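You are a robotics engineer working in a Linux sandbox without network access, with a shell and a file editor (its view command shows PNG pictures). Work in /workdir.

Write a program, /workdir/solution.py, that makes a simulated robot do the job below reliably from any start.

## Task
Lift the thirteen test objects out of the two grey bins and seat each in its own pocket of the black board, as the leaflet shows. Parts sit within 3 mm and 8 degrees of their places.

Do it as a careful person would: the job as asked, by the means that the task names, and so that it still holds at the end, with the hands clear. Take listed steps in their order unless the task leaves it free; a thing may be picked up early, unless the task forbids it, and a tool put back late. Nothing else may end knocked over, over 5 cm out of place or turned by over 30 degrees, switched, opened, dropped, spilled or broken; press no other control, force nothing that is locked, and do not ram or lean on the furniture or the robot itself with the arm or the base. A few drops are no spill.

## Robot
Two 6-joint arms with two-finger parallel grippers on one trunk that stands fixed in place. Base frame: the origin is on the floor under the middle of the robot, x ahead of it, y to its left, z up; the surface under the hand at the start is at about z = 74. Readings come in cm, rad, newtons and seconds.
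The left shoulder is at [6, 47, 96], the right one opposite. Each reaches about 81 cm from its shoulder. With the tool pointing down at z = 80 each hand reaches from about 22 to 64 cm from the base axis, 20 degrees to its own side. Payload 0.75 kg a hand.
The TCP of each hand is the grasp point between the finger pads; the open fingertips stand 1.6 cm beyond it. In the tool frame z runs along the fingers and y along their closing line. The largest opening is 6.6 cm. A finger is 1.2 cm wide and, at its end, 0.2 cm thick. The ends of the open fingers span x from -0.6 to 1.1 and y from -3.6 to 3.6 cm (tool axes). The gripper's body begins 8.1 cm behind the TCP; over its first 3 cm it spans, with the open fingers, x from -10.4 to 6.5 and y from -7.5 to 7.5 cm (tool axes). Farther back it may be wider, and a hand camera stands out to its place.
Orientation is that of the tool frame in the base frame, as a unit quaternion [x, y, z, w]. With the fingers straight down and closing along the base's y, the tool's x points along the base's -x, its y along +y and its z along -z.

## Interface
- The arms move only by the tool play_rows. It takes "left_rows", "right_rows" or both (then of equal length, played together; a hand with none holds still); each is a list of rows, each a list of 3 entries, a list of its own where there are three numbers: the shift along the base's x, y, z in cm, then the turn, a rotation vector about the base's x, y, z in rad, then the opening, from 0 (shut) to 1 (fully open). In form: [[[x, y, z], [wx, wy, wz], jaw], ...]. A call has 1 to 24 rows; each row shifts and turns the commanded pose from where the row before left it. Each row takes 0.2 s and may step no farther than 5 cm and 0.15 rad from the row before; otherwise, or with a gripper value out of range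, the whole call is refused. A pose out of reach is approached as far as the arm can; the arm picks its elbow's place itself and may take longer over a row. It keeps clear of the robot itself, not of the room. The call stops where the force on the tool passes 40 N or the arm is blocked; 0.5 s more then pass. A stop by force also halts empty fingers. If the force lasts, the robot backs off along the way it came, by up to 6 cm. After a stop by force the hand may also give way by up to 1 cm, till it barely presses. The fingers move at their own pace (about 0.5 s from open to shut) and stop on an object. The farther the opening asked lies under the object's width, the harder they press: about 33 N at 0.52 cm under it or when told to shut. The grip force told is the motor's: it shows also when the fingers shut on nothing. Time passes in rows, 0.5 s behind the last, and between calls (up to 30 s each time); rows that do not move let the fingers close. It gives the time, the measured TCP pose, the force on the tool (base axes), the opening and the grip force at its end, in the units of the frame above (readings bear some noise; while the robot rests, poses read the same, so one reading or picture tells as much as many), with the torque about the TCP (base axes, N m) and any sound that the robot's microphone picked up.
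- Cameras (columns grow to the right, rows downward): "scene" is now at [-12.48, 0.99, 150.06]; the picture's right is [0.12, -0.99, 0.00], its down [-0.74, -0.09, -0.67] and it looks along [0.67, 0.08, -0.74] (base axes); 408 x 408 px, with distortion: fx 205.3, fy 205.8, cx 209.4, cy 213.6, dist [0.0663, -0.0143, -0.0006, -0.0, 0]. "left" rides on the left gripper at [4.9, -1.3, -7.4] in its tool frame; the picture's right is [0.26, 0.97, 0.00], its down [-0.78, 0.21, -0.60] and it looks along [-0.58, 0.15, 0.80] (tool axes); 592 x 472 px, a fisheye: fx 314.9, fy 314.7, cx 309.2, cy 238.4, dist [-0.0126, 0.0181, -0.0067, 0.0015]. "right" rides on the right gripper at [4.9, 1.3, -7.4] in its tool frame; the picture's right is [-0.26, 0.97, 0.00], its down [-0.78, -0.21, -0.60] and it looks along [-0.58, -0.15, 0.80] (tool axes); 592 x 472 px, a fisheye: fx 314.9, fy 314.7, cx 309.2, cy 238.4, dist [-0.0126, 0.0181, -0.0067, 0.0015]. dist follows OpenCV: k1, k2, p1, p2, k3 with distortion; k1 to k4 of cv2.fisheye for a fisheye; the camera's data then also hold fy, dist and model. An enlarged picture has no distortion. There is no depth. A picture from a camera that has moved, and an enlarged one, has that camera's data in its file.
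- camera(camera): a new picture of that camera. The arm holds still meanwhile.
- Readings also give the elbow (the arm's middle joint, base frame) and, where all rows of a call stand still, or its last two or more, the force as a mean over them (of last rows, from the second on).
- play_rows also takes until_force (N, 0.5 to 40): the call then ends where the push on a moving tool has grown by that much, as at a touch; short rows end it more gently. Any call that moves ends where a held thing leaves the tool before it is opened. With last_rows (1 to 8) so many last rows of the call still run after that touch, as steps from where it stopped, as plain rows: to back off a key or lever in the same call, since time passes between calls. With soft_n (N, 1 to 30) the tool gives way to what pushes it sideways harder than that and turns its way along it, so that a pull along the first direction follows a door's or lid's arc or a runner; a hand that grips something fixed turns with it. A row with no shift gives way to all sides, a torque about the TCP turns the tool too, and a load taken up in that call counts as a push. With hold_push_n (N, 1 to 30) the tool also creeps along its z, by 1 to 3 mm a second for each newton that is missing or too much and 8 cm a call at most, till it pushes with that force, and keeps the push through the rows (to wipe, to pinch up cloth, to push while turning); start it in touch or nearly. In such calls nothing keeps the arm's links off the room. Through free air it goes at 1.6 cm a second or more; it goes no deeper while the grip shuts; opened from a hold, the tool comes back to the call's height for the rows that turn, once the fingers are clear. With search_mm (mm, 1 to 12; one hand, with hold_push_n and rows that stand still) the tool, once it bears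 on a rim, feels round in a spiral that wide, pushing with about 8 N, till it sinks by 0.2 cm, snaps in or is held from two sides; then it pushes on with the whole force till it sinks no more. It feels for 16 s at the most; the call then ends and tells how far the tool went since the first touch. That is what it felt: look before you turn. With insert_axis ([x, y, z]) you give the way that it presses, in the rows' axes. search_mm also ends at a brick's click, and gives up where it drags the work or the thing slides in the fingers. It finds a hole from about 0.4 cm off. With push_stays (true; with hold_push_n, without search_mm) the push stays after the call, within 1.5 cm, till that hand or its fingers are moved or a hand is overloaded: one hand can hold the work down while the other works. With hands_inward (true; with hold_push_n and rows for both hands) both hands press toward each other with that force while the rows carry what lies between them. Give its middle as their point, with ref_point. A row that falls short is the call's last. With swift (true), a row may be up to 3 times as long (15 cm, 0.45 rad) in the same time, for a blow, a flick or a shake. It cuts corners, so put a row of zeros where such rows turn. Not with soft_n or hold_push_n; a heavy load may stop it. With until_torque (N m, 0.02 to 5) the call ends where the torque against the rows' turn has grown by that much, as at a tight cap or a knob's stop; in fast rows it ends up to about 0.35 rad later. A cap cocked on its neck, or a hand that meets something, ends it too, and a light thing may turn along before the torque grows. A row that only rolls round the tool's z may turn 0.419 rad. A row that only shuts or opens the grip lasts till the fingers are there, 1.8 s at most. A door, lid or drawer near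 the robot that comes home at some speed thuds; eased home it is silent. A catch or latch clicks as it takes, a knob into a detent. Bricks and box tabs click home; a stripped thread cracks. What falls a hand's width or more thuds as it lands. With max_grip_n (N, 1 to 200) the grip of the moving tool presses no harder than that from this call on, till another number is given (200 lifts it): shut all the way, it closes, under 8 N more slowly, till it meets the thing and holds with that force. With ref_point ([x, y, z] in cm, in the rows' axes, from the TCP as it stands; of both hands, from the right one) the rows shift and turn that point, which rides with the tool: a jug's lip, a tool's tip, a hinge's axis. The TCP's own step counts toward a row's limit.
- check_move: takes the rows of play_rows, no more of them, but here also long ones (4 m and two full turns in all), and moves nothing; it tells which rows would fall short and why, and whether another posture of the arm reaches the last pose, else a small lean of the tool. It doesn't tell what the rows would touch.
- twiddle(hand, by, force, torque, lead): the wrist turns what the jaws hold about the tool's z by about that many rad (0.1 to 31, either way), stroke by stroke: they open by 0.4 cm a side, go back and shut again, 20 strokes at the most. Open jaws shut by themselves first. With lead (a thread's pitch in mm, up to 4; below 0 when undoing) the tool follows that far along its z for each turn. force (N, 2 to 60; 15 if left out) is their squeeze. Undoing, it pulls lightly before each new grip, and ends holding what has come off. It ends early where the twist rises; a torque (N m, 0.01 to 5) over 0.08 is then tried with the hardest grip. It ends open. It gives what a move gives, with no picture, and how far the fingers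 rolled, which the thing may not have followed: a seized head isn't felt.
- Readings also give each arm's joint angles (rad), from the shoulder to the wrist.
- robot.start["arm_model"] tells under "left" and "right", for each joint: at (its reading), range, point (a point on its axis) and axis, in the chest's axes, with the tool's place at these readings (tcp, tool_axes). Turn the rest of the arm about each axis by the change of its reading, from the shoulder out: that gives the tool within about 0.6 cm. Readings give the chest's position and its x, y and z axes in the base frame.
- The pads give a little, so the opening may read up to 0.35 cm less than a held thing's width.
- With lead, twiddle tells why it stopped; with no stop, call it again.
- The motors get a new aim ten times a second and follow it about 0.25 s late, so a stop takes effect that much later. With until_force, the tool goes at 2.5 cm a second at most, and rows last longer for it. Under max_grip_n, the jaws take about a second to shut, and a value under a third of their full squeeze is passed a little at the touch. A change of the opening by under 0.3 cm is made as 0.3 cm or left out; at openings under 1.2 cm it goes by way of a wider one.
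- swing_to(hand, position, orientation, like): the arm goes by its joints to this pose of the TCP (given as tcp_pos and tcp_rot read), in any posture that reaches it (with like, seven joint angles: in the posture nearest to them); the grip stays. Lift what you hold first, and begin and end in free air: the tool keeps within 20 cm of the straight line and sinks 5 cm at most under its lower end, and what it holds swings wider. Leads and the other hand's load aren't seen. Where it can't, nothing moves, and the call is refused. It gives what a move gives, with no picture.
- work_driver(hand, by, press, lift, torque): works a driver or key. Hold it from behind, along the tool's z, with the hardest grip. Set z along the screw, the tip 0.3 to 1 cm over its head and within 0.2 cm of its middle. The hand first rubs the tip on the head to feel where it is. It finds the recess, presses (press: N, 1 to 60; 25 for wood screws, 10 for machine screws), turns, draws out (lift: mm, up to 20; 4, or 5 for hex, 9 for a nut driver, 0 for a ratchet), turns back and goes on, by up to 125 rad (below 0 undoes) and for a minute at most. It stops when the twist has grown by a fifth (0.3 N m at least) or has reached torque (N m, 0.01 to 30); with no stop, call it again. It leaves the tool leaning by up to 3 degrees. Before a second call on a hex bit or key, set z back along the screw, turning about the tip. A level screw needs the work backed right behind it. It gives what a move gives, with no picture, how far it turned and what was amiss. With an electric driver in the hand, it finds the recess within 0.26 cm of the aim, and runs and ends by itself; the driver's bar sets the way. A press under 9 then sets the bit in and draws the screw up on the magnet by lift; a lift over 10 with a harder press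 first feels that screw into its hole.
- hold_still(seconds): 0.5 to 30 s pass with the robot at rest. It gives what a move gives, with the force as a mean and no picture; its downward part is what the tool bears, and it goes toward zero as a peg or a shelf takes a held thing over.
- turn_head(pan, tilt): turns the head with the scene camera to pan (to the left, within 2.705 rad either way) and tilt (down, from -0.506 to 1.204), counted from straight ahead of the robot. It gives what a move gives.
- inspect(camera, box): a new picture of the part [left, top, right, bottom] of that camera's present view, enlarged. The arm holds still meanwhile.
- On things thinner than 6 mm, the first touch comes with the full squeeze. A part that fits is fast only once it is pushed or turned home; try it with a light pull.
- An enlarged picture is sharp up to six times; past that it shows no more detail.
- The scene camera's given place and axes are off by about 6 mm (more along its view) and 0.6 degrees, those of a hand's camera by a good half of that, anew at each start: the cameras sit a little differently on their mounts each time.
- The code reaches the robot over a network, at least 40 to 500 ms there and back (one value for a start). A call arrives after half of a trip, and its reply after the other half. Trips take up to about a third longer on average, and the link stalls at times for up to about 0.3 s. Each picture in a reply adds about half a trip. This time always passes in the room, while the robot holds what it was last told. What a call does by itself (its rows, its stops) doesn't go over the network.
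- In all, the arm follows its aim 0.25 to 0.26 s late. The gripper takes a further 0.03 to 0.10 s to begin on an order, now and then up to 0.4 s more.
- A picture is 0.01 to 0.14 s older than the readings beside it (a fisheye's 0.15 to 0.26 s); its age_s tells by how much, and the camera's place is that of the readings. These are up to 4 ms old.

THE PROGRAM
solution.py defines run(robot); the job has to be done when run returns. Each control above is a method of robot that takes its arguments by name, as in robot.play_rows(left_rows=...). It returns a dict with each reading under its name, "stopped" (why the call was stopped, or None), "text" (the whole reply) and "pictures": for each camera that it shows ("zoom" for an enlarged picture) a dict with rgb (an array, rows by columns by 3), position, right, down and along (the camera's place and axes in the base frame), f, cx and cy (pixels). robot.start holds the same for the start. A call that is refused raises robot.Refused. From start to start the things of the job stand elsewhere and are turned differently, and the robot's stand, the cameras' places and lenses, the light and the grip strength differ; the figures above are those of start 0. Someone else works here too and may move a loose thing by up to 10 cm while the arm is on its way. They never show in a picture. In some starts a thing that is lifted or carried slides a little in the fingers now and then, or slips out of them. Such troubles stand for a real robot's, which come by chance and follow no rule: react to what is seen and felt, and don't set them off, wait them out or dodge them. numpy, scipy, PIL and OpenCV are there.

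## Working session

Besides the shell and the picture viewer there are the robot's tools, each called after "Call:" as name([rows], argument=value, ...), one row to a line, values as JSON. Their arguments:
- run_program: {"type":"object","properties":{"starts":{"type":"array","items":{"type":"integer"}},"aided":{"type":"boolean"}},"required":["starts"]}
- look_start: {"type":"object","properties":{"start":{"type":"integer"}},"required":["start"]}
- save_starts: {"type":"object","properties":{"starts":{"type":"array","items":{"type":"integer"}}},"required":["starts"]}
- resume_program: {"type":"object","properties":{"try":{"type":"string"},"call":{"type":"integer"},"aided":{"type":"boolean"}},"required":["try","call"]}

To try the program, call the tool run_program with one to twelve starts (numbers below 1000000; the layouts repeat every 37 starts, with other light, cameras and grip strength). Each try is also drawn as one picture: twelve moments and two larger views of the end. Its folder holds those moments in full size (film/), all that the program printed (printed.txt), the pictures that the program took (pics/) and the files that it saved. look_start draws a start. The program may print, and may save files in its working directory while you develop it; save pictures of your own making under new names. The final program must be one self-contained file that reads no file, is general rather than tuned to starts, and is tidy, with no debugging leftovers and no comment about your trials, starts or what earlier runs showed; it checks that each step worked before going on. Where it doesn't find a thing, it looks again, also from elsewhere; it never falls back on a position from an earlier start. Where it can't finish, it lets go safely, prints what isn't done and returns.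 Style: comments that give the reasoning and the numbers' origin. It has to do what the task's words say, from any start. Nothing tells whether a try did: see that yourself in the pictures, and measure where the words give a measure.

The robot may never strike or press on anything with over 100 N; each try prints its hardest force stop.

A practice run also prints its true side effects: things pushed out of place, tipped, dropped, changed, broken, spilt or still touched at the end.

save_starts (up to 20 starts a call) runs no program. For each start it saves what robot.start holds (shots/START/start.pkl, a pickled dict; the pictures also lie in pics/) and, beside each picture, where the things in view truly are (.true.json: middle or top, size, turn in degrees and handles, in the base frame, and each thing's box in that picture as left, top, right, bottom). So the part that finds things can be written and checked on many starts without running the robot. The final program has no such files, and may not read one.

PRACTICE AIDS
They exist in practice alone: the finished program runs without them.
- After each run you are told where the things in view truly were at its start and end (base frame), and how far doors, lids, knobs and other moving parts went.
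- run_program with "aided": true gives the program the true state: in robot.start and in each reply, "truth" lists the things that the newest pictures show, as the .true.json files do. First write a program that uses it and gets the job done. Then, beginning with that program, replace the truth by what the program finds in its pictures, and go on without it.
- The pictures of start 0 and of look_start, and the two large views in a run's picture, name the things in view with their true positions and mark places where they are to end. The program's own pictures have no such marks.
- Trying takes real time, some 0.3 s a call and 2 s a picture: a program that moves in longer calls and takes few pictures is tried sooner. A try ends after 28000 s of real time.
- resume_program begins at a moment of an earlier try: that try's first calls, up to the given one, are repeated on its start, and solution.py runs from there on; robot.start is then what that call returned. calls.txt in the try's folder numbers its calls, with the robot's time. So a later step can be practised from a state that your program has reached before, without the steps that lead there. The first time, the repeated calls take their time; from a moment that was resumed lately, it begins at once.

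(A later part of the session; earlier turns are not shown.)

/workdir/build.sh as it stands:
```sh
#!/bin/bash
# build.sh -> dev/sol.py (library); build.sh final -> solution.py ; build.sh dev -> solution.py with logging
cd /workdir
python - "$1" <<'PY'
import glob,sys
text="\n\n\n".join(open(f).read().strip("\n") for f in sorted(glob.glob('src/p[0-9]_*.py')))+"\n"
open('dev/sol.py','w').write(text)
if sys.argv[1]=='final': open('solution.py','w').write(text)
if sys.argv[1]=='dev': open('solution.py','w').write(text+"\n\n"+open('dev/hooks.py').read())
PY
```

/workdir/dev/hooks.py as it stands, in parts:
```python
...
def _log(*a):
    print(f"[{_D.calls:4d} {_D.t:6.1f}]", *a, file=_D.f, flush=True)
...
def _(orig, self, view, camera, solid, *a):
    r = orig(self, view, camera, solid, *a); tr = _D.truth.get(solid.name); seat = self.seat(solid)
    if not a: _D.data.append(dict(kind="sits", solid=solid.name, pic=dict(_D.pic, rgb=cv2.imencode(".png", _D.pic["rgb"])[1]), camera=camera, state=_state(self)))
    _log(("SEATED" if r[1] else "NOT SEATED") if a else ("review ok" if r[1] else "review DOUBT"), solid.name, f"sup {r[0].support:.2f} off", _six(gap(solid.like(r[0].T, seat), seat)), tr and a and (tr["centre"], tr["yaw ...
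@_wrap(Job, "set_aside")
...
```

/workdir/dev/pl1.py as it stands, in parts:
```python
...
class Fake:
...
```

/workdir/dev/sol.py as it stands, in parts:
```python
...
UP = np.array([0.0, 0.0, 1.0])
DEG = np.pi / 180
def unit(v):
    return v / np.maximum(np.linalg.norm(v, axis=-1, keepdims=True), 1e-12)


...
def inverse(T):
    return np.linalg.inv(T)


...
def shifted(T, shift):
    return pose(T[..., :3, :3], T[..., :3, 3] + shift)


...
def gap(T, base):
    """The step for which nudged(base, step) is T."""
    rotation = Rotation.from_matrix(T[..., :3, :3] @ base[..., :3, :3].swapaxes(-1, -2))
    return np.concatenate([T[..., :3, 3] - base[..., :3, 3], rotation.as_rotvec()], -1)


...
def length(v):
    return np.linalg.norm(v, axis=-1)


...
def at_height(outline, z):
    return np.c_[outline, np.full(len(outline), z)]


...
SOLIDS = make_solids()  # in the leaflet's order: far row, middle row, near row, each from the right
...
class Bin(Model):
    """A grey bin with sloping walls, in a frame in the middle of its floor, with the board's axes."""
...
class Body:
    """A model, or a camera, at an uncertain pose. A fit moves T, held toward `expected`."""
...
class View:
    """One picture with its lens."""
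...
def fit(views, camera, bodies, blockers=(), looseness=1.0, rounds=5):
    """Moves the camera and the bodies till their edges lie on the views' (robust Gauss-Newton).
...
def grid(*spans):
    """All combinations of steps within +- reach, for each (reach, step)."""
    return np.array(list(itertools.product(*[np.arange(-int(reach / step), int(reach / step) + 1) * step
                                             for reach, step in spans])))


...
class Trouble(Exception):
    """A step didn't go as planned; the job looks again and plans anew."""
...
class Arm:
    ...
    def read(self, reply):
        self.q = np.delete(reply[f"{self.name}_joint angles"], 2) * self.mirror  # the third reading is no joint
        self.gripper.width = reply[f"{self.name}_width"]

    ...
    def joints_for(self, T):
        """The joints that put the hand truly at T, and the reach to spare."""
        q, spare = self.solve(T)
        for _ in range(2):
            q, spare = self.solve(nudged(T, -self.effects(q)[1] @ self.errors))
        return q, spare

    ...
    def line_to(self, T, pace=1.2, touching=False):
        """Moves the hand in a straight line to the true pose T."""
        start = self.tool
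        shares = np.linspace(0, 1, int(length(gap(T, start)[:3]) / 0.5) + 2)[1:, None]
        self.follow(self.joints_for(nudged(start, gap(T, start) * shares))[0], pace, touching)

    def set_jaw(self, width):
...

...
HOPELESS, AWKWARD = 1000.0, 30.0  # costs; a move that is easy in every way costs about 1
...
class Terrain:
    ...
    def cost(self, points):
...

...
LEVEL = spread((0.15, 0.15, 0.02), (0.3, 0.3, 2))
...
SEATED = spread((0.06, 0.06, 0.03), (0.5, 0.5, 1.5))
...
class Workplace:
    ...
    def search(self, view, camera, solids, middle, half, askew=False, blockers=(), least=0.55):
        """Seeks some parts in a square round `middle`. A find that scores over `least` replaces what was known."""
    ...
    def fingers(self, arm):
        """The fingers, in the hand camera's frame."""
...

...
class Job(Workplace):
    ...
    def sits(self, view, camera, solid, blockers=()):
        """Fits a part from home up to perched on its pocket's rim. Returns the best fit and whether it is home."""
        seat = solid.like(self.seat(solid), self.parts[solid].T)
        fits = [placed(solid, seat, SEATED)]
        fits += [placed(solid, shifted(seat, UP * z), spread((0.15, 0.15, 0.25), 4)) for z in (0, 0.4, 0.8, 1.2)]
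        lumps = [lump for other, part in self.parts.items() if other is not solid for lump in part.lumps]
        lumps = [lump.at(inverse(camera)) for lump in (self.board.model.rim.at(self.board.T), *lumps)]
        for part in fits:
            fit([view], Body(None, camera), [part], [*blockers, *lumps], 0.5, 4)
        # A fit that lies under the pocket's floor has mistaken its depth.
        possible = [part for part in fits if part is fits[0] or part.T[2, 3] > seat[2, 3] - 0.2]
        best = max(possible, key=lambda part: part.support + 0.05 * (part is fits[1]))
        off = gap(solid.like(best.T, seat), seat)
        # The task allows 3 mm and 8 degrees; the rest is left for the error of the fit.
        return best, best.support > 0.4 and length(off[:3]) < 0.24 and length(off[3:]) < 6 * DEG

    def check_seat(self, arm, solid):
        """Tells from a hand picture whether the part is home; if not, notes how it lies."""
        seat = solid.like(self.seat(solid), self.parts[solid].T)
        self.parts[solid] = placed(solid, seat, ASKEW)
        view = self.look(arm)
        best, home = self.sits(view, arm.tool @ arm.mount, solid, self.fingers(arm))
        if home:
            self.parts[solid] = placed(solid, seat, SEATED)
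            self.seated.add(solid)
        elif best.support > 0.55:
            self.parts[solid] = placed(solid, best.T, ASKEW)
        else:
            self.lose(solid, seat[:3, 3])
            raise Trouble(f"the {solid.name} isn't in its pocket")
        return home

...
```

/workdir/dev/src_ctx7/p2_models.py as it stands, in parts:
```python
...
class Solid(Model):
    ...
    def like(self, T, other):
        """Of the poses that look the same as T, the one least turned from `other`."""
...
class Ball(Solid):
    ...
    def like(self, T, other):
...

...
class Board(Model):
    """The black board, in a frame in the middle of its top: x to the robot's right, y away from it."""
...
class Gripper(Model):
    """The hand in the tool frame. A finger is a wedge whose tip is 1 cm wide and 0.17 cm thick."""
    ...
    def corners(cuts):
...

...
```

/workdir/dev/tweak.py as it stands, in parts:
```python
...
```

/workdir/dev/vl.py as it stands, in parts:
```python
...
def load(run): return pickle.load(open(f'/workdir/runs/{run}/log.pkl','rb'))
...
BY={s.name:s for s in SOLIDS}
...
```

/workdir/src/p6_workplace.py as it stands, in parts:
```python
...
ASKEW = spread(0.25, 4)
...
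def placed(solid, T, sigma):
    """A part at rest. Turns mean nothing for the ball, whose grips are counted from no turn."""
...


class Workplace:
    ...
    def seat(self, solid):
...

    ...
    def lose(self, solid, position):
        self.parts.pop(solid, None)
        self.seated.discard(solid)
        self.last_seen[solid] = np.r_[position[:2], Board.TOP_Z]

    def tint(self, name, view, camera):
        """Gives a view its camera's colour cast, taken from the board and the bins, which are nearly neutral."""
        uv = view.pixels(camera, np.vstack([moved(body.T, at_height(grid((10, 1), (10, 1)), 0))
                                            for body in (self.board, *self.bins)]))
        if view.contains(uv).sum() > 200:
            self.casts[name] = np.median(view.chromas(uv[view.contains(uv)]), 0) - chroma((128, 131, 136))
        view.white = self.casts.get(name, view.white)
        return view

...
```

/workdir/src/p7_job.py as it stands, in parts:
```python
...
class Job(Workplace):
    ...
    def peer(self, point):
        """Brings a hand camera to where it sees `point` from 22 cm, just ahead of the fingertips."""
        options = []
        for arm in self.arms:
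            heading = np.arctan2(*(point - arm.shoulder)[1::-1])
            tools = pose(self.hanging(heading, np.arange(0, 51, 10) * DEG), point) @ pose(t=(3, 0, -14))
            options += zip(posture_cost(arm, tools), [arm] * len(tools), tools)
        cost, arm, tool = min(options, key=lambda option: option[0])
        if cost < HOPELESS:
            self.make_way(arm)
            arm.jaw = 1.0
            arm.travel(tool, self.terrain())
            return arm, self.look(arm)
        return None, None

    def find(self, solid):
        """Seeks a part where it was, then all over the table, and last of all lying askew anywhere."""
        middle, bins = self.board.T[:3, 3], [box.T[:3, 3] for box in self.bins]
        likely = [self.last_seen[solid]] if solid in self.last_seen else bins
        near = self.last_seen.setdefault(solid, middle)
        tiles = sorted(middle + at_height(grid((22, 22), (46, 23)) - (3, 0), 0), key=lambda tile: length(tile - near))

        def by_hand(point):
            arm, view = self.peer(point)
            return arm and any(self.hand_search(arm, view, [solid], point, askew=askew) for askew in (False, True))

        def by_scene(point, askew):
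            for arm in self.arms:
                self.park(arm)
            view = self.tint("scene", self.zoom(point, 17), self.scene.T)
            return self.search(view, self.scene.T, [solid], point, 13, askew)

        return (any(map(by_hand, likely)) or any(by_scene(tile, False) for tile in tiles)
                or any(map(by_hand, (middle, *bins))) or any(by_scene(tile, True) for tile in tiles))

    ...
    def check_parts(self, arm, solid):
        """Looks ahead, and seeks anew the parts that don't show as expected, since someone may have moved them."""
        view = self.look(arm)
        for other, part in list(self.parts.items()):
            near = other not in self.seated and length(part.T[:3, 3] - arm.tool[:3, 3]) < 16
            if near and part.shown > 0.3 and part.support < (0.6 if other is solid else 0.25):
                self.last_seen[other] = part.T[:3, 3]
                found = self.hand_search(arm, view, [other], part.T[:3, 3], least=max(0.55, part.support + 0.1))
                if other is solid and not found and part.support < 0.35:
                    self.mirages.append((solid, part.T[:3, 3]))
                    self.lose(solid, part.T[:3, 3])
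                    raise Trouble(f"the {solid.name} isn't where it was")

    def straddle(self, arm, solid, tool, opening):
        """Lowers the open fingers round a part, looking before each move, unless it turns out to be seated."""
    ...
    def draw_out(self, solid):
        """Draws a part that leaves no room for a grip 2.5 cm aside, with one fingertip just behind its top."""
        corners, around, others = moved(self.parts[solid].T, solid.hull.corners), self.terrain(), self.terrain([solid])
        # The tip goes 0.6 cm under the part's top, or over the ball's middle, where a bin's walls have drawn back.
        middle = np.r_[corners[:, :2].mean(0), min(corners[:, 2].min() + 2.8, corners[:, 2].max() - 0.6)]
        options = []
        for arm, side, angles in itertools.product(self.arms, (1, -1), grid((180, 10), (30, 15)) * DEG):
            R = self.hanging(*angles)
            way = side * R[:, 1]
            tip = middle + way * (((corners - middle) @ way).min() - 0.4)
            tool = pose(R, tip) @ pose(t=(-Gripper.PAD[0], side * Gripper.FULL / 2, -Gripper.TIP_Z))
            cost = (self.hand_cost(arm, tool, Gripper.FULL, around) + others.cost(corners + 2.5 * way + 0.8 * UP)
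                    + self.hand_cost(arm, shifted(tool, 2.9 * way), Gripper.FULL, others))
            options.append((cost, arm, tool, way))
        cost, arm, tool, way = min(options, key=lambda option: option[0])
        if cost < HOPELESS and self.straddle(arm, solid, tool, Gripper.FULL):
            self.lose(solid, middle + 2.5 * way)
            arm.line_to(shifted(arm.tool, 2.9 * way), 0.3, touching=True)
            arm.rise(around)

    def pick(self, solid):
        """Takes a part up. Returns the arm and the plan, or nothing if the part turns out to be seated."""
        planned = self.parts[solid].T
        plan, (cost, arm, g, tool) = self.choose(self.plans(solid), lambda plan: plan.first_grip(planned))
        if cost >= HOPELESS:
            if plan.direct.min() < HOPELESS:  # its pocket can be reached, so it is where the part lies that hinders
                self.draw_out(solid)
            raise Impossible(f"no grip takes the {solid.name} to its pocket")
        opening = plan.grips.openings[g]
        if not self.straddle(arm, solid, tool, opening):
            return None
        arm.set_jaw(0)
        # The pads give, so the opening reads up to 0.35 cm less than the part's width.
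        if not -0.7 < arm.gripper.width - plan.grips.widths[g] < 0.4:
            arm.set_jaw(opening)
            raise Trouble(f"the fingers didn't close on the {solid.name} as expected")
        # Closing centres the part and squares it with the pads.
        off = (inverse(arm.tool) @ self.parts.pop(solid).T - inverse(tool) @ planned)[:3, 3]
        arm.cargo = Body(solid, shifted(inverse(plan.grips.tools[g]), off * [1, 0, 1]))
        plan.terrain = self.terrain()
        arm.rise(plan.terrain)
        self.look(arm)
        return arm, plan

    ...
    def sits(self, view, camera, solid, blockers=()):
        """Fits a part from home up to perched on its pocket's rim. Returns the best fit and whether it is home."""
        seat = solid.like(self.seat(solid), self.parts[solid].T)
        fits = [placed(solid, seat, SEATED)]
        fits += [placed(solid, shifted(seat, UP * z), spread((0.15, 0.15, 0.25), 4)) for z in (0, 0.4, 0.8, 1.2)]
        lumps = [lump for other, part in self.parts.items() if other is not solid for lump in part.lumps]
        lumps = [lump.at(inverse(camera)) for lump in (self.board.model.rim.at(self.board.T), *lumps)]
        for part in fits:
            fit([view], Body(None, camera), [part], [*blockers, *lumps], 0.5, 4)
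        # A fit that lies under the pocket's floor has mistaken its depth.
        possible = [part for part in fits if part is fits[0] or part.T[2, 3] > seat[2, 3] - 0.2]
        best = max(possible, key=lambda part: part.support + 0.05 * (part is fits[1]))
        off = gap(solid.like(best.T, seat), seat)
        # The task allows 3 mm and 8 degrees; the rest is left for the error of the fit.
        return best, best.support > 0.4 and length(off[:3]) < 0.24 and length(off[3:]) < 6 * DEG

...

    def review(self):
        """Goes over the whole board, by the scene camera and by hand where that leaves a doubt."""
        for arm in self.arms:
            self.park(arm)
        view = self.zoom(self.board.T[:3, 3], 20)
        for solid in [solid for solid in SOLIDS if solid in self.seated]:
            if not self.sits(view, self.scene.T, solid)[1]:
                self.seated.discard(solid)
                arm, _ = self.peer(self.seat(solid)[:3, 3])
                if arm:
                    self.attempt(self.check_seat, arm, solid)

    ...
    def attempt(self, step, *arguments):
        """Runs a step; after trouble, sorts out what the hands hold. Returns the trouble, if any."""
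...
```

```bash
cd /workdir; python - <<'E'
def sub(f,a,b):
    s=open(f).read(); assert s.count(a)==1,(f,a,s.count(a)); open(f,'w').write(s.replace(a,b))
f='src/p6_workplace.py'
sub(f,'''    def tint(self, name, view, camera):''','''    def doubt(self, solid):
        """Drops a find, which from now on only a hand camera can bring back."""
        self.mirages.append((solid, self.parts[solid].T[:3, 3]))
        self.lose(*self.mirages[-1])

    def tint(self, name, view, camera):''')
f='src/p7_job.py'
sub(f,'''                    self.mirages.append((solid, part.T[:3, 3]))
                    self.lose(solid, part.T[:3, 3])
''','''                    self.doubt(solid)
''')
sub(f,'''        def by_hand(point):
            arm, view = self.peer(point)
''','''        def by_hand(point):
            # A part that slips out over its pocket is likely to drop in, or to perch on the rim.
            if solid in dropped and self.visit_seat(solid):
                return True
            arm, view = self.peer(point)
''') if False else None
sub(f,'''        return (any(map(by_hand, likely)) or any(by_scene(tile, False) for tile in tiles)
''','''        # A part that slips out over its pocket is likely to drop in, or to perch on the rim.
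        return (length(near - self.seat(solid)[:3, 3]) < 4 and self.visit_seat(solid)
                or any(map(by_hand, likely)) or any(by_scene(tile, False) for tile in tiles)
''')
sub(f,'''        options = []
        for arm, side, angles in itertools.product(self.arms, (1, -1), grid((180, 10), (30, 15)) * DEG):
''','''        # What would stop the part is taken just over the board's top, since it can tip out of a pocket.
        options, outline = [], at_height(corners[:, :2], Board.TOP_Z + 0.8)
        for arm, side, angles in itertools.product(self.arms, (1, -1), grid((180, 10), (30, 15)) * DEG):
''')
sub(f,'''others.cost(corners + 2.5 * way + 0.8 * UP)''','''others.cost(outline + 2.5 * way)''')
sub(f,'''        if cost < HOPELESS and self.straddle(arm, solid, tool, Gripper.FULL):
''','''        if cost >= HOPELESS:
            self.doubt(solid)  # so hopeless a place may have been misjudged
        elif self.straddle(arm, solid, tool, Gripper.FULL):
''')
sub(f,'''                self.seated.discard(solid)
                arm, _ = self.peer(self.seat(solid)[:3, 3])
                if arm:
                    self.attempt(self.check_seat, arm, solid)
''','''                self.seated.discard(solid)
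                self.visit_seat(solid)
''')
sub(f,'''    def review(self):''','''    def visit_seat(self, solid):
        """Takes a hand camera to a part's pocket to check it. Returns whether the part is in it or on it."""
        arm, _ = self.peer(self.seat(solid)[:3, 3])
        return arm and not self.attempt(self.check_seat, arm, solid)

    def review(self):''')
sub(f,'''        seat = solid.like(self.seat(solid), self.parts[solid].T)
        fits = [placed''','''        seat = self.seat(solid)
        fits = [placed''')
sub(f,'''        seat = solid.like(self.seat(solid), self.parts[solid].T)
        self.parts[solid] = placed(solid, seat, ASKEW)
''','''        seat = self.seat(solid)
        self.parts[solid] = placed(solid, seat, ASKEW)
''')
E
grep -n "last_seen" src/*.py | cut -c1-160; sed -n '/^class Turned/,/^def block_pinches/p' src/p2_models.py | head -70
```

```text
src/p6_workplace.py:28:        self.last_seen = {}  # where each missing part was
src/p6_workplace.py:50:        self.last_seen[solid] = np.r_[position[:2], Board.TOP_Z]
src/p6_workplace.py:77:            return 0.01 * length(body.T[:3, 3] - self.last_seen.get(body.model, body.T[:3, 3])) - body.score
src/p6_workplace.py:81:            return solid.slants() if askew else solid.downs if solid in self.last_seen else solid.downs[:1]
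src/p7_job.py:74:        likely = [self.last_seen[solid]] if solid in self.last_seen else bins
src/p7_job.py:75:        near = self.last_seen.setdefault(solid, middle)
src/p7_job.py:150:                self.last_seen[other] = part.T[:3, 3]
class Turned(Solid):
    """A lathe-turned solid. Its profile runs from foot to top as (radius, height above the foot).

    It is convex between the profile's points `cuts`; the rings at the points `creased` show as lines."""

    axial = True
    CLARITY = 0.8  # rounded sides of a dull colour shade off into what is behind them

    def __init__(self, name, rgb, profile, cuts, creased, pinches):
        height = profile[-1][1]
        self.profile, self.creased = np.array(profile, float) - [0, height / 2], creased
        lumps = [Convex(np.vstack([at_height(ring(r, n=16), z) for r, z in self.profile[a:b + 1]]))
                 for a, b in zip([0] + cuts, cuts + [len(profile)])]
        super().__init__(name, rgb, ring(self.profile[:, 0].max()), height, lumps, [(1, 0, 0)], pinches)

    def raw_edges(self, eye, step):
        slopes = np.vstack([[0, -1], side_normals(self.profile)[:-1], [0, 1]])
        rows = []

        def swept(radial, z, angle):
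            return np.c_[radial * np.cos(angle), radial * np.sin(angle), z + 0 * angle]

        for i, ((r, z), a, b) in enumerate(zip(self.profile, slopes[:-1], slopes[1:])):
            angle = np.linspace(0, 2 * np.pi, int(2 * np.pi * r / step) + 1, endpoint=False)
            points, sight = swept(r, z, angle), eye - swept(r, z, angle)
            na, nb = swept(*a, angle), swept(*b, angle)
            sees_a, sees_b = (sight * na).sum(1) > 0, (sight * nb).sum(1) > 0
            rim = (sees_a != sees_b) & (a[0] * b[1] - a[1] * b[0] > 0)
            rows.append(edge_samples(eye, points, swept(1, 0, angle + np.pi / 2), na + nb, self.key * rim[:, None],
                                     rim | (sees_a & sees_b & (i in self.creased))))
        # The sides' outlines lie where the surface's normal is square to the line of sight.
        points, along, i = along_lines(at_height(self.profile[:-1], 0), at_height(self.profile[1:], 0), step)
        r, z, nr, nz = points[:, 0], points[:, 1], slopes[i + 1, 0], slopes[i + 1, 1]
        cosine = (r - nz * (eye[2] - z) / np.maximum(nr, 1e-6)) / max(np.hypot(eye[0], eye[1]), 1e-6)
        for side in (1, -1):
            angle = np.arctan2(eye[1], eye[0]) + side * np.arccos(np.clip(cosine, -1, 1))
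            rows.append(edge_samples(eye, swept(r, z, angle), swept(along[:, 0], along[:, 1], angle),
                                     swept(nr, nz, angle), self.key, np.abs(cosine) < 1))
        return np.vstack(rows)


class Ball(Solid):
    """Any turn of a ball is its twin, so its one pinch serves from every side."""

    axial = True

    def __init__(self, name, rgb, radius):
        self.radius = radius
        shell = np.vstack([at_height(ring(radius * np.cos(a), n=12), radius * np.sin(a))
                           for a in np.linspace(-88, 88, 9) * DEG])
        super().__init__(name, rgb, ring(radius), 2 * radius, [Convex(shell)], [],
                         [((0, 1, 0), (0, 0, 0), 2 * radius, 0)])
        self.turns = pose(np.array([about(2, spin * DEG) @ about(1, tip * DEG)
                                    for spin in range(0, 360, 10) for tip in range(-60, 61, 5)]))

    def like(self, T, other):
        return pose(other[:3, :3], T[:3, 3])

    def raw_edges(self, eye, step):
        share = self.radius / np.linalg.norm(eye)
        across = np.linalg.svd(eye[None])[2][1:]
        outward = ring(1, n=int(2 * np.pi * self.radius / step)) @ across
        points = eye * share ** 2 + outward * self.radius * np.sqrt(1 - share ** 2)
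        return edge_samples(eye, points, np.cross(unit(eye), outward), outward, self.key)


def block_pinches(height, *ways):
```

```bash
cd /workdir; ./build.sh; cd dev; cat > ep.py <<'E'
from pl1 import *
import collections
R=collections.defaultdict(list); job=Job(Fake(0)); rng=np.random.default_rng(0)
for run in sys.argv[1:]:
    D=pickle.load(open(glob.glob(f'../runs/{run}/data.pkl')[0],'rb'))
    for r in D:
        if r['kind']!='look' or r['cargo'] or r['sup']['board'][0]<0.6: continue
        st=r['state']; job.board=Body(Board(),st['board']); job.bins=[Body(Bin(),T) for T in st['bins']]
        job.parts={BY[n]:Body(BY[n],T,LEVEL) for n,(T,_) in st['parts'].items()}
        arm=job.arms[r['arm']=='right']; arm.mount=r['mount']; arm.gripper.width=r['width']; cam=r['after']@r['mount']
        view=View(dict(r['pic'],rgb=cv2.imdecode(r['pic']['rgb'],1)))
        for s in SOLIDS:
            seat=job.seat(s)[:3,3]
            if s not in job.parts or length(job.parts[s].T[:3,3]-seat)<5: continue
            d=seat-cam[:3,3]
            if length(d)>26 or unit(d)@cam[:3,2]<0.85 or len(R[s.name])>=30 or rng.random()<0.5: continue
            best,home=job.sits(view,cam,s,job.fingers(arm))
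            R[s.name].append((round(best.support,2),bool(home),round(best.shown,2),round(best.T[2,3]-seat[2],2),run[-4:],r['n']))
for n,v in R.items(): print('%-16s'%n,len(v),'home',sum(x[1] for x in v),'>.55',sum(x[0]>.55 for x in v),[tuple(map(lambda t: t if isinstance(t,(str,bool,int)) else float(t),x)) for x in sorted(v,reverse=True)[:2]])
E
python ep.py 024_start1000 024_start1001 024_start1002 024_start1003 024_start1004 024_start1005 031_start1015 031_start1039
```

```text
test bar         21 home 0 >.55 0 [(0.41, False, 0.47, 0.85, '1015', 115), (0.36, False, 0.92, 1.02, '1015', 109)]
wooden ball      18 home 0 >.55 0 [(0.41, False, 0.27, 0.65, '1039', 87), (0.32, False, 0.92, -0.02, '1039', 116)]
rubber slab      30 home 3 >.55 1 [(0.66, False, 0.47, 1.05, '1003', 28), (0.5, True, 0.66, 0.12, '1000', 57)]
hexagon block    30 home 0 >.55 0 [(0.43, False, 0.57, 1.02, '1001', 114), (0.38, False, 0.5, 0.82, '1039', 87)]
wooden spool     30 home 3 >.55 1 [(0.75, True, 0.04, -0.05, '1001', 33), (0.53, False, 0.37, -0.15, '1015', 57)]
test cube        26 home 0 >.55 0 [(0.52, False, 0.54, 1.08, '1015', 139), (0.37, False, 0.54, 1.03, '1015', 140)]
steel cylinder   30 home 5 >.55 5 [(0.79, False, 0.36, 1.03, '1000', 13), (0.75, True, 0.45, 0.12, '1001', 147)]
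cross block      6 home 0 >.55 0 [(0.32, False, 0.83, 0.83, '1039', 15), (0.28, False, 0.73, -0.11, '1015', 53)]
half-round block 30 home 0 >.55 0 [(0.48, False, 0.24, 1.01, '1015', 55), (0.4, False, 0.18, 1.11, '1015', 15)]
t-shaped block   15 home 0 >.55 0 [(0.41, False, 0.31, 1.01, '1005', 96), (0.41, False, 0.26, 1.09, '1015', 88)]
small skittle    4 home 0 >.55 2 [(0.63, False, 0.34, 1.08, '1005', 36), (0.57, False, 0.42, 1.03, '1015', 55)]
```

```bash
cd /workdir; cat runs/02[2348]*/log.txt runs/031*/log.txt | python -c "
import sys,re,collections,numpy as np
R=collections.defaultdict(list)
for l in sys.stdin:
    m=re.search(r'\] (SEATED|review ok|review DOUBT) (.*?) sup (\S+)',l)
    if m: R[m[2],m[1][:6]].append(float(m[3]))
for n in sorted({k[0] for k in R}): print('%-17s'%n,'hand',len(R[n,'SEATED']),np.sort(R[n,'SEATED'])[:4],'med',np.median(R[n,'SEATED']),' scene',np.sort(R[n,'review'])[:3],np.median(R[n,'review']))
"; sed -n '/^class Body/,/^def best_shift/p' src/p3_vision.py; sed -n '/^def colour_match/,/^def find_part/p' src/p3_vision.py
```

```text
cross block       hand 31 [0.85 0.89 0.89 0.89] med 0.95  scene [0.76 0.77 0.77] 0.81
half-round block  hand 30 [0.63 0.71 0.73 0.77] med 0.87  scene [0.96 0.99 0.99] 1.0
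hexagon block     hand 31 [0.84 0.86 0.86 0.86] med 0.94  scene [0.8  0.84 0.85] 0.9
oval block        hand 31 [0.89 0.9  0.91 0.93] med 0.97  scene [0.87 0.89 0.9 ] 0.95
rubber slab       hand 29 [0.87 0.91 0.92 0.94] med 1.0  scene [0.89 0.89 0.9 ] 1.0
small skittle     hand 30 [0.93 0.94 0.95 0.95] med 1.0  scene [0.9  0.91 0.91] 0.96
steel cylinder    hand 31 [0.52 0.91 0.91 0.93] med 1.0  scene [0.48 0.66 0.66] 0.76
t-shaped block    hand 30 [0.81 0.82 0.84 0.84] med 0.915  scene [0.8  0.83 0.86] 0.97
test bar          hand 31 [0.86 0.89 0.91 0.92] med 0.99  scene [0.8  0.87 0.87] 0.93
test cube         hand 31 [0.97 0.97 0.97 0.98] med 1.0  scene [0.72 0.79 0.82] 0.89
triangle block    hand 30 [0.89 0.9  0.9  0.92] med 0.945  scene [0.9  0.91 0.92] 0.95
wooden ball       hand 31 [0.76 0.77 0.78 0.83] med 0.92  scene [0.73 0.73 0.73] 0.94
wooden spool      hand 32 [1. 1. 1. 1.] med 1.0  scene [0.97 1.   1.  ] 1.0
class Body:
    """A model, or a camera, at an uncertain pose. A fit moves T, held toward `expected`."""

    def __init__(self, model, T, sigma=FIXED):
        self.model, self.T, self.expected = model, T, T
        self.prior = self.covariance = np.diag(sigma ** 2) if sigma.ndim == 1 else sigma
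        self.support = self.shown = 0.0  # shares of its edge samples: found of those in view, in view of all
        self.evidence = 0.0  # samples found less half of those missed, which ranks rival poses in one picture
        self.score = 0.0  # of a find in a search: its support, marked down where it is hidden or off colour

    @property
    def lumps(self):
        return [lump.at(self.T) for lump in self.model.lumps]


class View:
    """One picture with its lens."""

    BINS = 12  # directions that edges are sorted into for coarse searches

    def __init__(self, picture):
        self.rgb = np.asarray(picture["rgb"])
        self.size = np.array(self.rgb.shape[1::-1])
        self.f = np.array([picture["f"], picture.get("fy", picture["f"])])
        self.centre = np.array([picture["cx"], picture["cy"]]) - 0.5  # given for pixel corners
        self.fisheye = picture["dist"] if picture.get("model") == "fisheye" else None
        u, _, v = np.linalg.svd(np.c_[picture["right"], picture["down"], picture["along"]])
        self.given = pose(u @ v, picture["position"])
        self.smooth = cv2.GaussianBlur(self.rgb.astype(np.float32), (0, 0), 0.8)
        self.small = cv2.pyrDown(self.smooth)
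        logs = np.log(self.small + 12)
        self.slopes = [cv2.Sobel(logs, -1, dx, 1 - dx, scale=1 / 4) for dx in (1, 0)]
        self.maps, self.white, self.colour_blind = {}, np.zeros(3), False
        self.free = np.ones(self.small.shape[:2], np.uint8)  # 0 where the picture is explained already
        # Most of a picture is plain, so its median slope is that of its grain.
        self.grain = np.median(length(self.smooth[2::3, ::3] - self.smooth[:-2:3, ::3]))

    def pixels(self, camera, points):
        """Where points show; a hand camera's lens follows OpenCV's fisheye model."""
        local = (points - camera[:3, 3]) @ camera[:3, :3]
        if self.fisheye is None:
            scale = 1 / np.maximum(local[..., 2], 1e-3)
        else:
            off_axis = np.hypot(local[..., 0], local[..., 1]) + 1e-9
            angle = np.minimum(np.arctan2(off_axis, local[..., 2]), 1.5)
            scale = angle * np.polyval([*self.fisheye[::-1], 1], angle ** 2) / off_axis
        return local[..., :2] * scale[..., None] * self.f + self.centre

    def contains(self, uv, border=4):
        return ((uv >= border) & (uv < self.size - 1 - border)).all(-1)

    def cells(self, uv):
        """Row and column in the half-size maps."""
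        return tuple(np.moveaxis(np.clip(uv / 2 + 0.5, 0, self.size // 2 - 1).astype(int), -1, 0)[::-1])

    def chromas(self, uv):
        return chroma(self.small[self.cells(uv)]) - self.white

    def without(self, camera, bodies, blockers):
        """This view with the edges of known bodies, and all that the blockers cover, left out."""
        rest, marks = copy.copy(self), Marks(self, camera, bodies, blockers, spacing=2)
        rest.maps, rest.free = {}, self.free.copy()
        for row, column, gain in zip(*self.cells(marks.uv), marks.gain):
            cv2.circle(rest.free, (column, row), int(1.5 + 0.1 * gain), 0, -1)  # 2 mm to either side
        for lump in blockers:
            edges = lump.corners + np.linspace(0, 1, 5)[:, None, None, None] * (lump.corners[:, None] - lump.corners)
            cv2.fillConvexPoly(rest.free, cv2.convexHull(np.int32(self.pixels(camera, edges.reshape(-1, 3)) / 2)), 0)
        return rest

    def edge_map(self, key):
        """For each direction, how clearly an edge with this key lies within 2 px, at half size."""
        if tuple(key) not in self.maps:
            gx, gy = (-slope @ (key if key.any() else LIGHTER).astype(np.float32) for slope in self.slopes)
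            size = np.hypot(gx, gy) + 1e-6
            # Strength levels off at a change of 6 to 10 per cent, so that no bright edge outvotes many faint ones.
            strength = self.free * size ** 2 / (size ** 2 + (0.1 if key.any() else 0.06) ** 2)
            layers = []
            for angle in np.arange(self.BINS) * 2 * np.pi / self.BINS:
                agree = (gx * float(np.cos(angle)) + gy * float(np.sin(angle))) / size
                agree = np.maximum(agree, 0) ** 2 if key.any() else agree ** 2
                layers.append(cv2.dilate(strength * (agree * agree) ** 2, np.ones((3, 3))))
            self.maps[tuple(key)] = cv2.blur(np.dstack(layers), (2, 2), anchor=(0, 0))
        return self.maps[tuple(key)]


class Marks:
    """The edge samples of some bodies that a view should show."""

    def __init__(self, view, camera, bodies, blockers=(), spacing=4):
        self.view, self.camera, eye = view, camera, camera[:3, 3]
        lumps = [body.lumps if len(bodies) > 1 else [] for body in bodies]
        parts, self.totals = [np.zeros((0, 10))], np.ones(len(bodies))
        for i, body in enumerate(bodies):
            local_eye = moved(inverse(body.T), eye)
            rows = body.model.edges(local_eye, np.clip(spacing * np.linalg.norm(local_eye) / view.f[0], 0.1, 0.7))
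            self.totals[i] = max(len(rows), 1)
            rows = np.c_[moved(body.T, rows[:, :3]), rows[:, 3:6] @ body.T[:3, :3].T, rows[:, 6:], [i] * len(rows)]
            uv = view.pixels(camera, rows[:, :3])
            rows = rows[view.contains(uv) & (view.free[view.cells(uv)] > 0)]
            if len(rows):
                others = [lump for k, group in enumerate(lumps) if k != i for lump in group]
                parts.append(rows[~hidden([*others, *blockers], eye, rows[:, :3], 0.12)])
        rows = np.vstack(parts)
        self.points, self.keys, self.owner = rows[:, :3], rows[:, 6:9] * (not view.colour_blind), rows[:, 9].astype(int)
        self.uv = view.pixels(camera, self.points)
        tangent = unit(view.pixels(camera, self.points + 0.01 * rows[:, 3:6]) - self.uv)
        self.normal = np.c_[tangent[:, 1], -tangent[:, 0]]
        outward = unit(np.cross(rows[:, 3:6], self.points - eye))
        self.gain = ((view.pixels(camera, self.points + 0.01 * outward) - self.uv) * self.normal).sum(1) / 0.01
        self.gradient = outward * self.gain[:, None]  # px across the edge for each cm that the point moves

    def sweep(self, uv):
        """Mean edge strength under the samples, for many placings uv[placing, sample]."""
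        view, total = self.view, np.zeros(len(uv))
        direction = np.rint(np.arctan2(self.normal[:, 1], self.normal[:, 0]) / (2 * np.pi) * view.BINS).astype(int)
        v, u = view.cells(uv - 1)  # the maps' blur shifts them by half a cell
        keys, group = np.unique(self.keys, axis=0, return_inverse=True)
        for k, key in enumerate(keys):
            own = group == k
            total += view.edge_map(key)[v[:, own], u[:, own], direction[own] % view.BINS].sum(1)
        return total / max(len(direction), 1)

    def seek(self, window):
        """The offset across each sample of the likeliest edge within its window, and that edge's strength."""
        steps = np.arange(-int(window.max()) - 3, int(window.max()) + 4.0)
        line = self.uv[:, None] + self.normal[:, None] * steps[:, None]
        aside = self.normal[:, None, ::-1] * [1, -1]
        profile = sum(cv2.remap(self.view.smooth, (line + k * aside).astype(np.float32), None, cv2.INTER_LINEAR,
                                borderMode=cv2.BORDER_REPLICATE) for k in (-1.2, 0, 1.2)) / 3
        # The edge's place is taken from the plain values, because logarithms pull it to the dark side.
        slope = length(profile[:, 2:] - profile[:, :-2])
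        logs = np.log(profile + 12)
        change = logs[:, :-4] - logs[:, 4:]
        size = np.where(self.keys.any(1)[:, None], (change * self.keys[:, None]).sum(2), length(change))
        before, middle, after = slope[:, :-2], slope[:, 1:-1], slope[:, 2:]
        # An edge is a peak of the slope at twice the grain, with a change of at least 4 per cent.
        peak = (middle > before) & (middle >= after) & (middle > 2 * self.view.grain) & (size > 0.04)
        strength = np.where(peak, size / (np.abs(size) + 0.15), 0)
        bend = np.minimum(before - 2 * middle + after, -1e-6)
        offset = steps[2:-2] + np.clip(0.5 * (before - after) / bend, -0.5, 0.5)  # the top of a parabola
        share = np.abs(offset) / window[:, None]
        likely = strength * np.exp(-1.5 * share ** 2) * (share < 1)
        best = np.arange(len(likely)), likely.argmax(1)
        return offset[best], strength[best] * (likely[best] > 0)


def fit(views, camera, bodies, blockers=(), looseness=1.0, rounds=5):
    """Moves the camera and the bodies till their edges lie on the views' (robust Gauss-Newton).

    Edges are first sought as far off as `looseness` times the poses' spreads allow, then ever nearer.
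    Blockers are lumps in the camera's frame. Returns the share of the samples that found their edge."""
    every = [*bodies, camera]
    prior = block_diag(*[body.prior for body in every])
    stiffness = information = np.linalg.inv(prior)
    found, seen, total = np.zeros((3, len(bodies)))
    for narrowing in np.r_[2.5 * looseness * 0.5 ** np.arange(rounds - 1), 0]:
        lumps, rows = [lump.at(camera.T) for lump in blockers], []
        for view in views:
            marks = Marks(view, camera.T, bodies, lumps)
            total = marks.totals
            if len(marks.uv) < 3:
                continue
            J = np.zeros((len(marks.uv), len(every), 6))
            arms = marks.points - np.array([body.T[:3, 3] for body in bodies])[marks.owner]
            J[np.arange(len(J)), marks.owner] = np.c_[marks.gradient, np.cross(arms, marks.gradient)]
            J[:, -1] = -np.c_[marks.gradient, np.cross(marks.points - camera.T[:3, 3], marks.gradient)]
            J = J.reshape(len(J), -1)
            noise = np.hypot(0.4, 0.02 * marks.gain)  # 0.4 px in the picture, 0.2 mm in the models
            window = np.minimum(np.hypot(narrowing * np.sqrt(((J @ prior) * J).sum(1)), 4 * noise), 24)
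            rows.append((J, noise, window, marks.owner, *marks.seek(window)))
        if not rows:
            break
        J, noise, window, owner, offset, strength = (np.concatenate(column) for column in zip(*rows))
        seen = np.bincount(owner, minlength=len(bodies))
        # Neighbouring samples share their errors: a body counts as 40 independent ones at most.
        weight = strength / noise ** 2 * np.minimum(1, 40 / seen[owner])
        pull = stiffness @ np.concatenate([gap(body.expected, body.T) for body in every])
        step = np.zeros(len(prior))
        for _ in range(4):
            robust = weight / (1 + ((offset - J @ step) / (0.4 * window)) ** 2) ** 2
            information = stiffness + J.T @ (J * robust[:, None])
            step = np.linalg.solve(information, pull + J.T @ (robust * offset))
        for body, own in zip(every, step.reshape(-1, 6)):
            body.T = nudged(body.T, own)
        fits = np.minimum(2 * strength, 1) * np.exp(-0.5 * ((offset - J @ step) / (1.5 * noise)) ** 4)
        found = np.bincount(owner, fits, len(bodies))
    covariance = np.linalg.inv(information)
    for i, body in enumerate(every):
        body.covariance = covariance[6 * i:6 * i + 6, 6 * i:6 * i + 6]
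    for body, hits, count, full in zip(bodies, found, seen, total):
        body.support, body.shown = min(hits / max(count, 1) / body.model.CLARITY, 1), count / full
        body.evidence = hits - (count - hits) / 2
    return found.sum() / (seen.sum() + 15)  # a handful of samples proves nothing


def grid(*spans):
    """All combinations of steps within +- reach, for each (reach, step)."""
    return np.array(list(itertools.product(*[np.arange(-int(reach / step), int(reach / step) + 1) * step
                                             for reach, step in spans])))


def aim_camera(view, camera, bodies, blockers, reach):
    """The likeliest few poses of a camera that may be up to `reach` times its spread off.

    Of its six ways to move, only the three that shift the picture most are swept."""
    marks = Marks(view, camera.T, bodies, [lump.at(camera.T) for lump in blockers], spacing=9)
    if len(marks.uv) < 10:
        return []
    ways = np.linalg.cholesky(camera.prior).T
    rates = np.array([view.pixels(nudged(camera.T, 0.01 * way), marks.points) - marks.uv for way in ways]) / 0.01
    mix, sizes, _ = np.linalg.svd(rates.reshape(6, -1) / len(marks.uv) ** 0.5, full_matrices=False)
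    trials = grid(*[(reach, max(3 / size, reach / 22)) for size in sizes[:3]])
    trials = trials[length(trials) <= reach] @ mix.T[:3]
    scores = np.concatenate([marks.sweep(marks.uv + np.tensordot(batch, rates, 1))
                             for batch in np.array_split(trials, 1 + len(trials) // 2000)])
    scores *= 1 - 0.1 * (length(trials) / reach) ** 2
    best = np.argsort(-scores)[:200]
    return distinct(zip(scores[best], nudged(camera.T, trials[best] @ ways)), 3, 0.3)


def best_shift(view, camera, model, T, shifts, blockers=(), spacing=5):
def colour_match(solid, chromas):
    """1 for the solid's own colour, falling off quickly with hue and slowly with saturation, which light changes."""
    if not solid.coloured:
        return np.exp(-0.5 * (np.linalg.norm(chromas - solid.chroma, axis=-1) / 0.16) ** 4)
    along = chromas @ solid.key
    hue = np.arctan2(np.linalg.norm(chromas - along[..., None] * solid.key, axis=-1), along)
    saturation = np.log(np.maximum(along, 1e-3) / np.linalg.norm(solid.chroma))
    return np.exp(-0.5 * (hue / (16 * DEG)) ** 2 - 0.5 * (saturation / 0.4) ** 2)


def own_colour(view, camera, body, blockers):
    """How well the pixels inside the body's outline have its colour."""
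    points = np.vstack([moved(body.T, lump.centre + 0.6 * (lump.corners - lump.centre)) for lump in body.model.lumps])
    points = points[view.contains(view.pixels(camera, points)) & ~hidden(blockers, camera[:3, 3], points, 0)]
    if len(points) < 2:
        return 0.5
    return np.median(colour_match(body.model, view.chromas(view.pixels(camera, points))))


def find_part(solid, view, camera, spots, downs, sigma, lumps):
```

```bash
cd /workdir; cd dev; cat > ep2.py <<'E'
from pl1 import *
import collections
R=collections.defaultdict(list); job=Job(Fake(0)); rng=np.random.default_rng(0)
for run in sys.argv[1:]:
    D=pickle.load(open(f'../runs/{run}/data.pkl','rb')); L=open(f'../runs/{run}/log.txt').read().split('\n')
    after={}
    for a,b in zip(L,L[1:]):
        if '] SEATED' in b and ' look ' in a: after[int(a.split('look')[1].split()[0])]=b.split('SEATED ')[1].split(' sup')[0]
    for r in D:
        if r['kind']!='look' or r['cargo']: continue
        st=r['state']; job.board=Body(Board(),st['board']); job.bins=[Body(Bin(),T) for T in st['bins']]
        job.parts={BY[n]:Body(BY[n],T,LEVEL) for n,(T,_) in st['parts'].items()}
        arm=job.arms[r['arm']=='right']; arm.mount=r['mount']; arm.gripper.width=r['width']; cam=r['after']@r['mount']
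        view=View(dict(r['pic'],rgb=cv2.imdecode(r['pic']['rgb'],1)))
        for s in SOLIDS:
            d=job.seat(s)[:3,3]-cam[:3,3]; own=after.get(r['n'])==s.name
            if own or s.name in st['seated'] and r['sup']['board'][0]>0.6 and 16<length(d)<26 and unit(d)@cam[:3,2]>0.85 and len(R[s.name,False])<25:
                best,home=job.sits(view,cam,s,job.fingers(arm))
                R[s.name,own].append((best.support,best.shown,home))
for s in SOLIDS:
    a,b=(np.array(R[s.name,k]).reshape(-1,3) for k in(True,False)); b=b[b[:,1]>0.2]
    print('%-16s'%s.name,'own n',len(a),'min sup %.2f shown %.2f'%(a[:,0].min(),a[:,1].min()),'| far n',len(b),np.sort(b[:,0])[:5].round(2),'home',int(b[:,2].sum()))
E
(python ep2.py 024_start100{0,1,2,3,4,5,9} 024_start1010 031_start1015 031_start1017 )
```

```text
oval block       own n 10 min sup 0.91 shown 0.65 | far n 18 [0.83 0.88 0.92 0.93 0.94] home 18
triangle block   own n 10 min sup 0.90 shown 0.72 | far n 20 [0.81 0.81 0.82 0.83 0.85] home 20
small skittle    own n 9 min sup 0.92 shown 0.75 | far n 10 [0.82 0.85 0.88 0.91 0.92] home 10
cross block      own n 10 min sup 0.83 shown 0.71 | far n 17 [0.69 0.75 0.82 0.82 0.83] home 17
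test bar         own n 10 min sup 0.89 shown 0.58 | far n 17 [0.45 0.79 0.83 0.84 0.87] home 17
wooden ball      own n 10 min sup 0.76 shown 0.77 | far n 19 [0.66 0.67 0.68 0.69 0.7 ] home 19
t-shaped block   own n 10 min sup 0.81 shown 0.68 | far n 14 [0.82 0.82 0.82 0.83 0.86] home 14
wooden spool     own n 11 min sup 1.00 shown 0.79 | far n 19 [0.75 0.77 0.79 0.83 0.83] home 19
test cube        own n 10 min sup 0.97 shown 0.62 | far n 19 [0.7  0.74 0.78 0.84 0.85] home 19
rubber slab      own n 10 min sup 0.92 shown 0.55 | far n 11 [0.91 0.92 0.93 0.93 0.93] home 11
hexagon block    own n 10 min sup 0.84 shown 0.72 | far n 12 [0.76 0.84 0.85 0.86 0.86] home 12
half-round block own n 9 min sup 0.81 shown 0.54 | far n 2 [0.65 0.9 ] home 2
steel cylinder   own n 9 min sup 0.93 shown 0.72 | far n 0 [] home 0
```

```bash
cd /workdir; python - <<'E'
def sub(f,a,b):
    s=open(f).read(); assert s.count(a)==1,(f,a,s.count(a)); open(f,'w').write(s.replace(a,b))
f='src/p7_job.py'
sub(f,'''        """Fits a part from home up to perched on its pocket's rim. Returns the best fit and whether it is home."""''',
'''        """Fits a part from home up to perched on its pocket's rim. Returns the fit, if any, and whether it is home."""''')
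sub(f,'''        off = gap(solid.like(best.T, seat), seat)
        # The task allows 3 mm and 8 degrees; the rest is left for the error of the fit.
        return best, best.support > 0.4 and length(off[:3]) < 0.24 and length(off[3:]) < 6 * DEG
''','''        # An empty pocket's edges can pass for half of a coloured part's, and for three quarters of a grey one's.
        if best.support < (0.55 if solid.coloured else 0.8) or best.shown < 0.3:
            return None, False
        off = gap(solid.like(best.T, seat), seat)
        # The task allows 3 mm and 8 degrees; the rest is left for the error of the fit.
        return best, length(off[:3]) < 0.24 and length(off[3:]) < 6 * DEG
''')
sub(f,'''        elif best.support > 0.55:
''','''        elif best:
''')
f='dev/hooks.py'
sub(f,'''    _log(("SEATED" if r[1]''','''    if r[0] is None: _log("NOT SEATED" if a else "review DOUBT", solid.name, "no fit", tr and a and (tr["centre"], tr["yaw"], tr["tilt"]) or ""); return r
    _log(("SEATED" if r[1]''')
E
cat > dev/tweak_perch.py <<'E'
# lets each part go once from just above its pocket, with a random offset
_rng = np.random.default_rng(int(time.time()))
_done = set()
if not hasattr(Job, "_lower0"): Job._lower0 = Job.lower
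def _lower(self, arm, place, terrain, allowed):
    solid = arm.cargo.model
    if length(place[:2, 3] - self.seat(solid)[:2, 3]) < 2 and solid not in _done:
        _done.add(solid); r = _rng.choice([0.1, 0.4, 0.8, 1.3]); a = _rng.uniform(0, 6.28)
        tool = solid.like(place, arm.tool @ arm.cargo.T) @ inverse(arm.cargo.T)
        tool = shifted(tool, (r * np.cos(a), r * np.sin(a), 1.6))
        if arm.joints_for(tool)[1] > 0: arm.line_to(tool)
        _log("DROP", solid.name, f"row {r}/0 at", arm.tool[:3, 3].round(2).tolist())
        arm.set_jaw(0) if False else None
        jaw = arm.jaw; cargo, arm.cargo = arm.cargo, None
        arm.set_jaw(arm.gripper.width + 1.5); arm.line_to(shifted(arm.tool, UP * 4)); arm.set_jaw(0); arm.cargo = cargo
        raise Trouble("emulated: slipped out")
    return Job._lower0(self, arm, place, terrain, allowed)
Job.lower = _lower
E
cp dev/tweak_perch.py dev/tweak.py; ./build.sh dev; awk 'length>120' dev/sol.py
```

```text
(no output)
```

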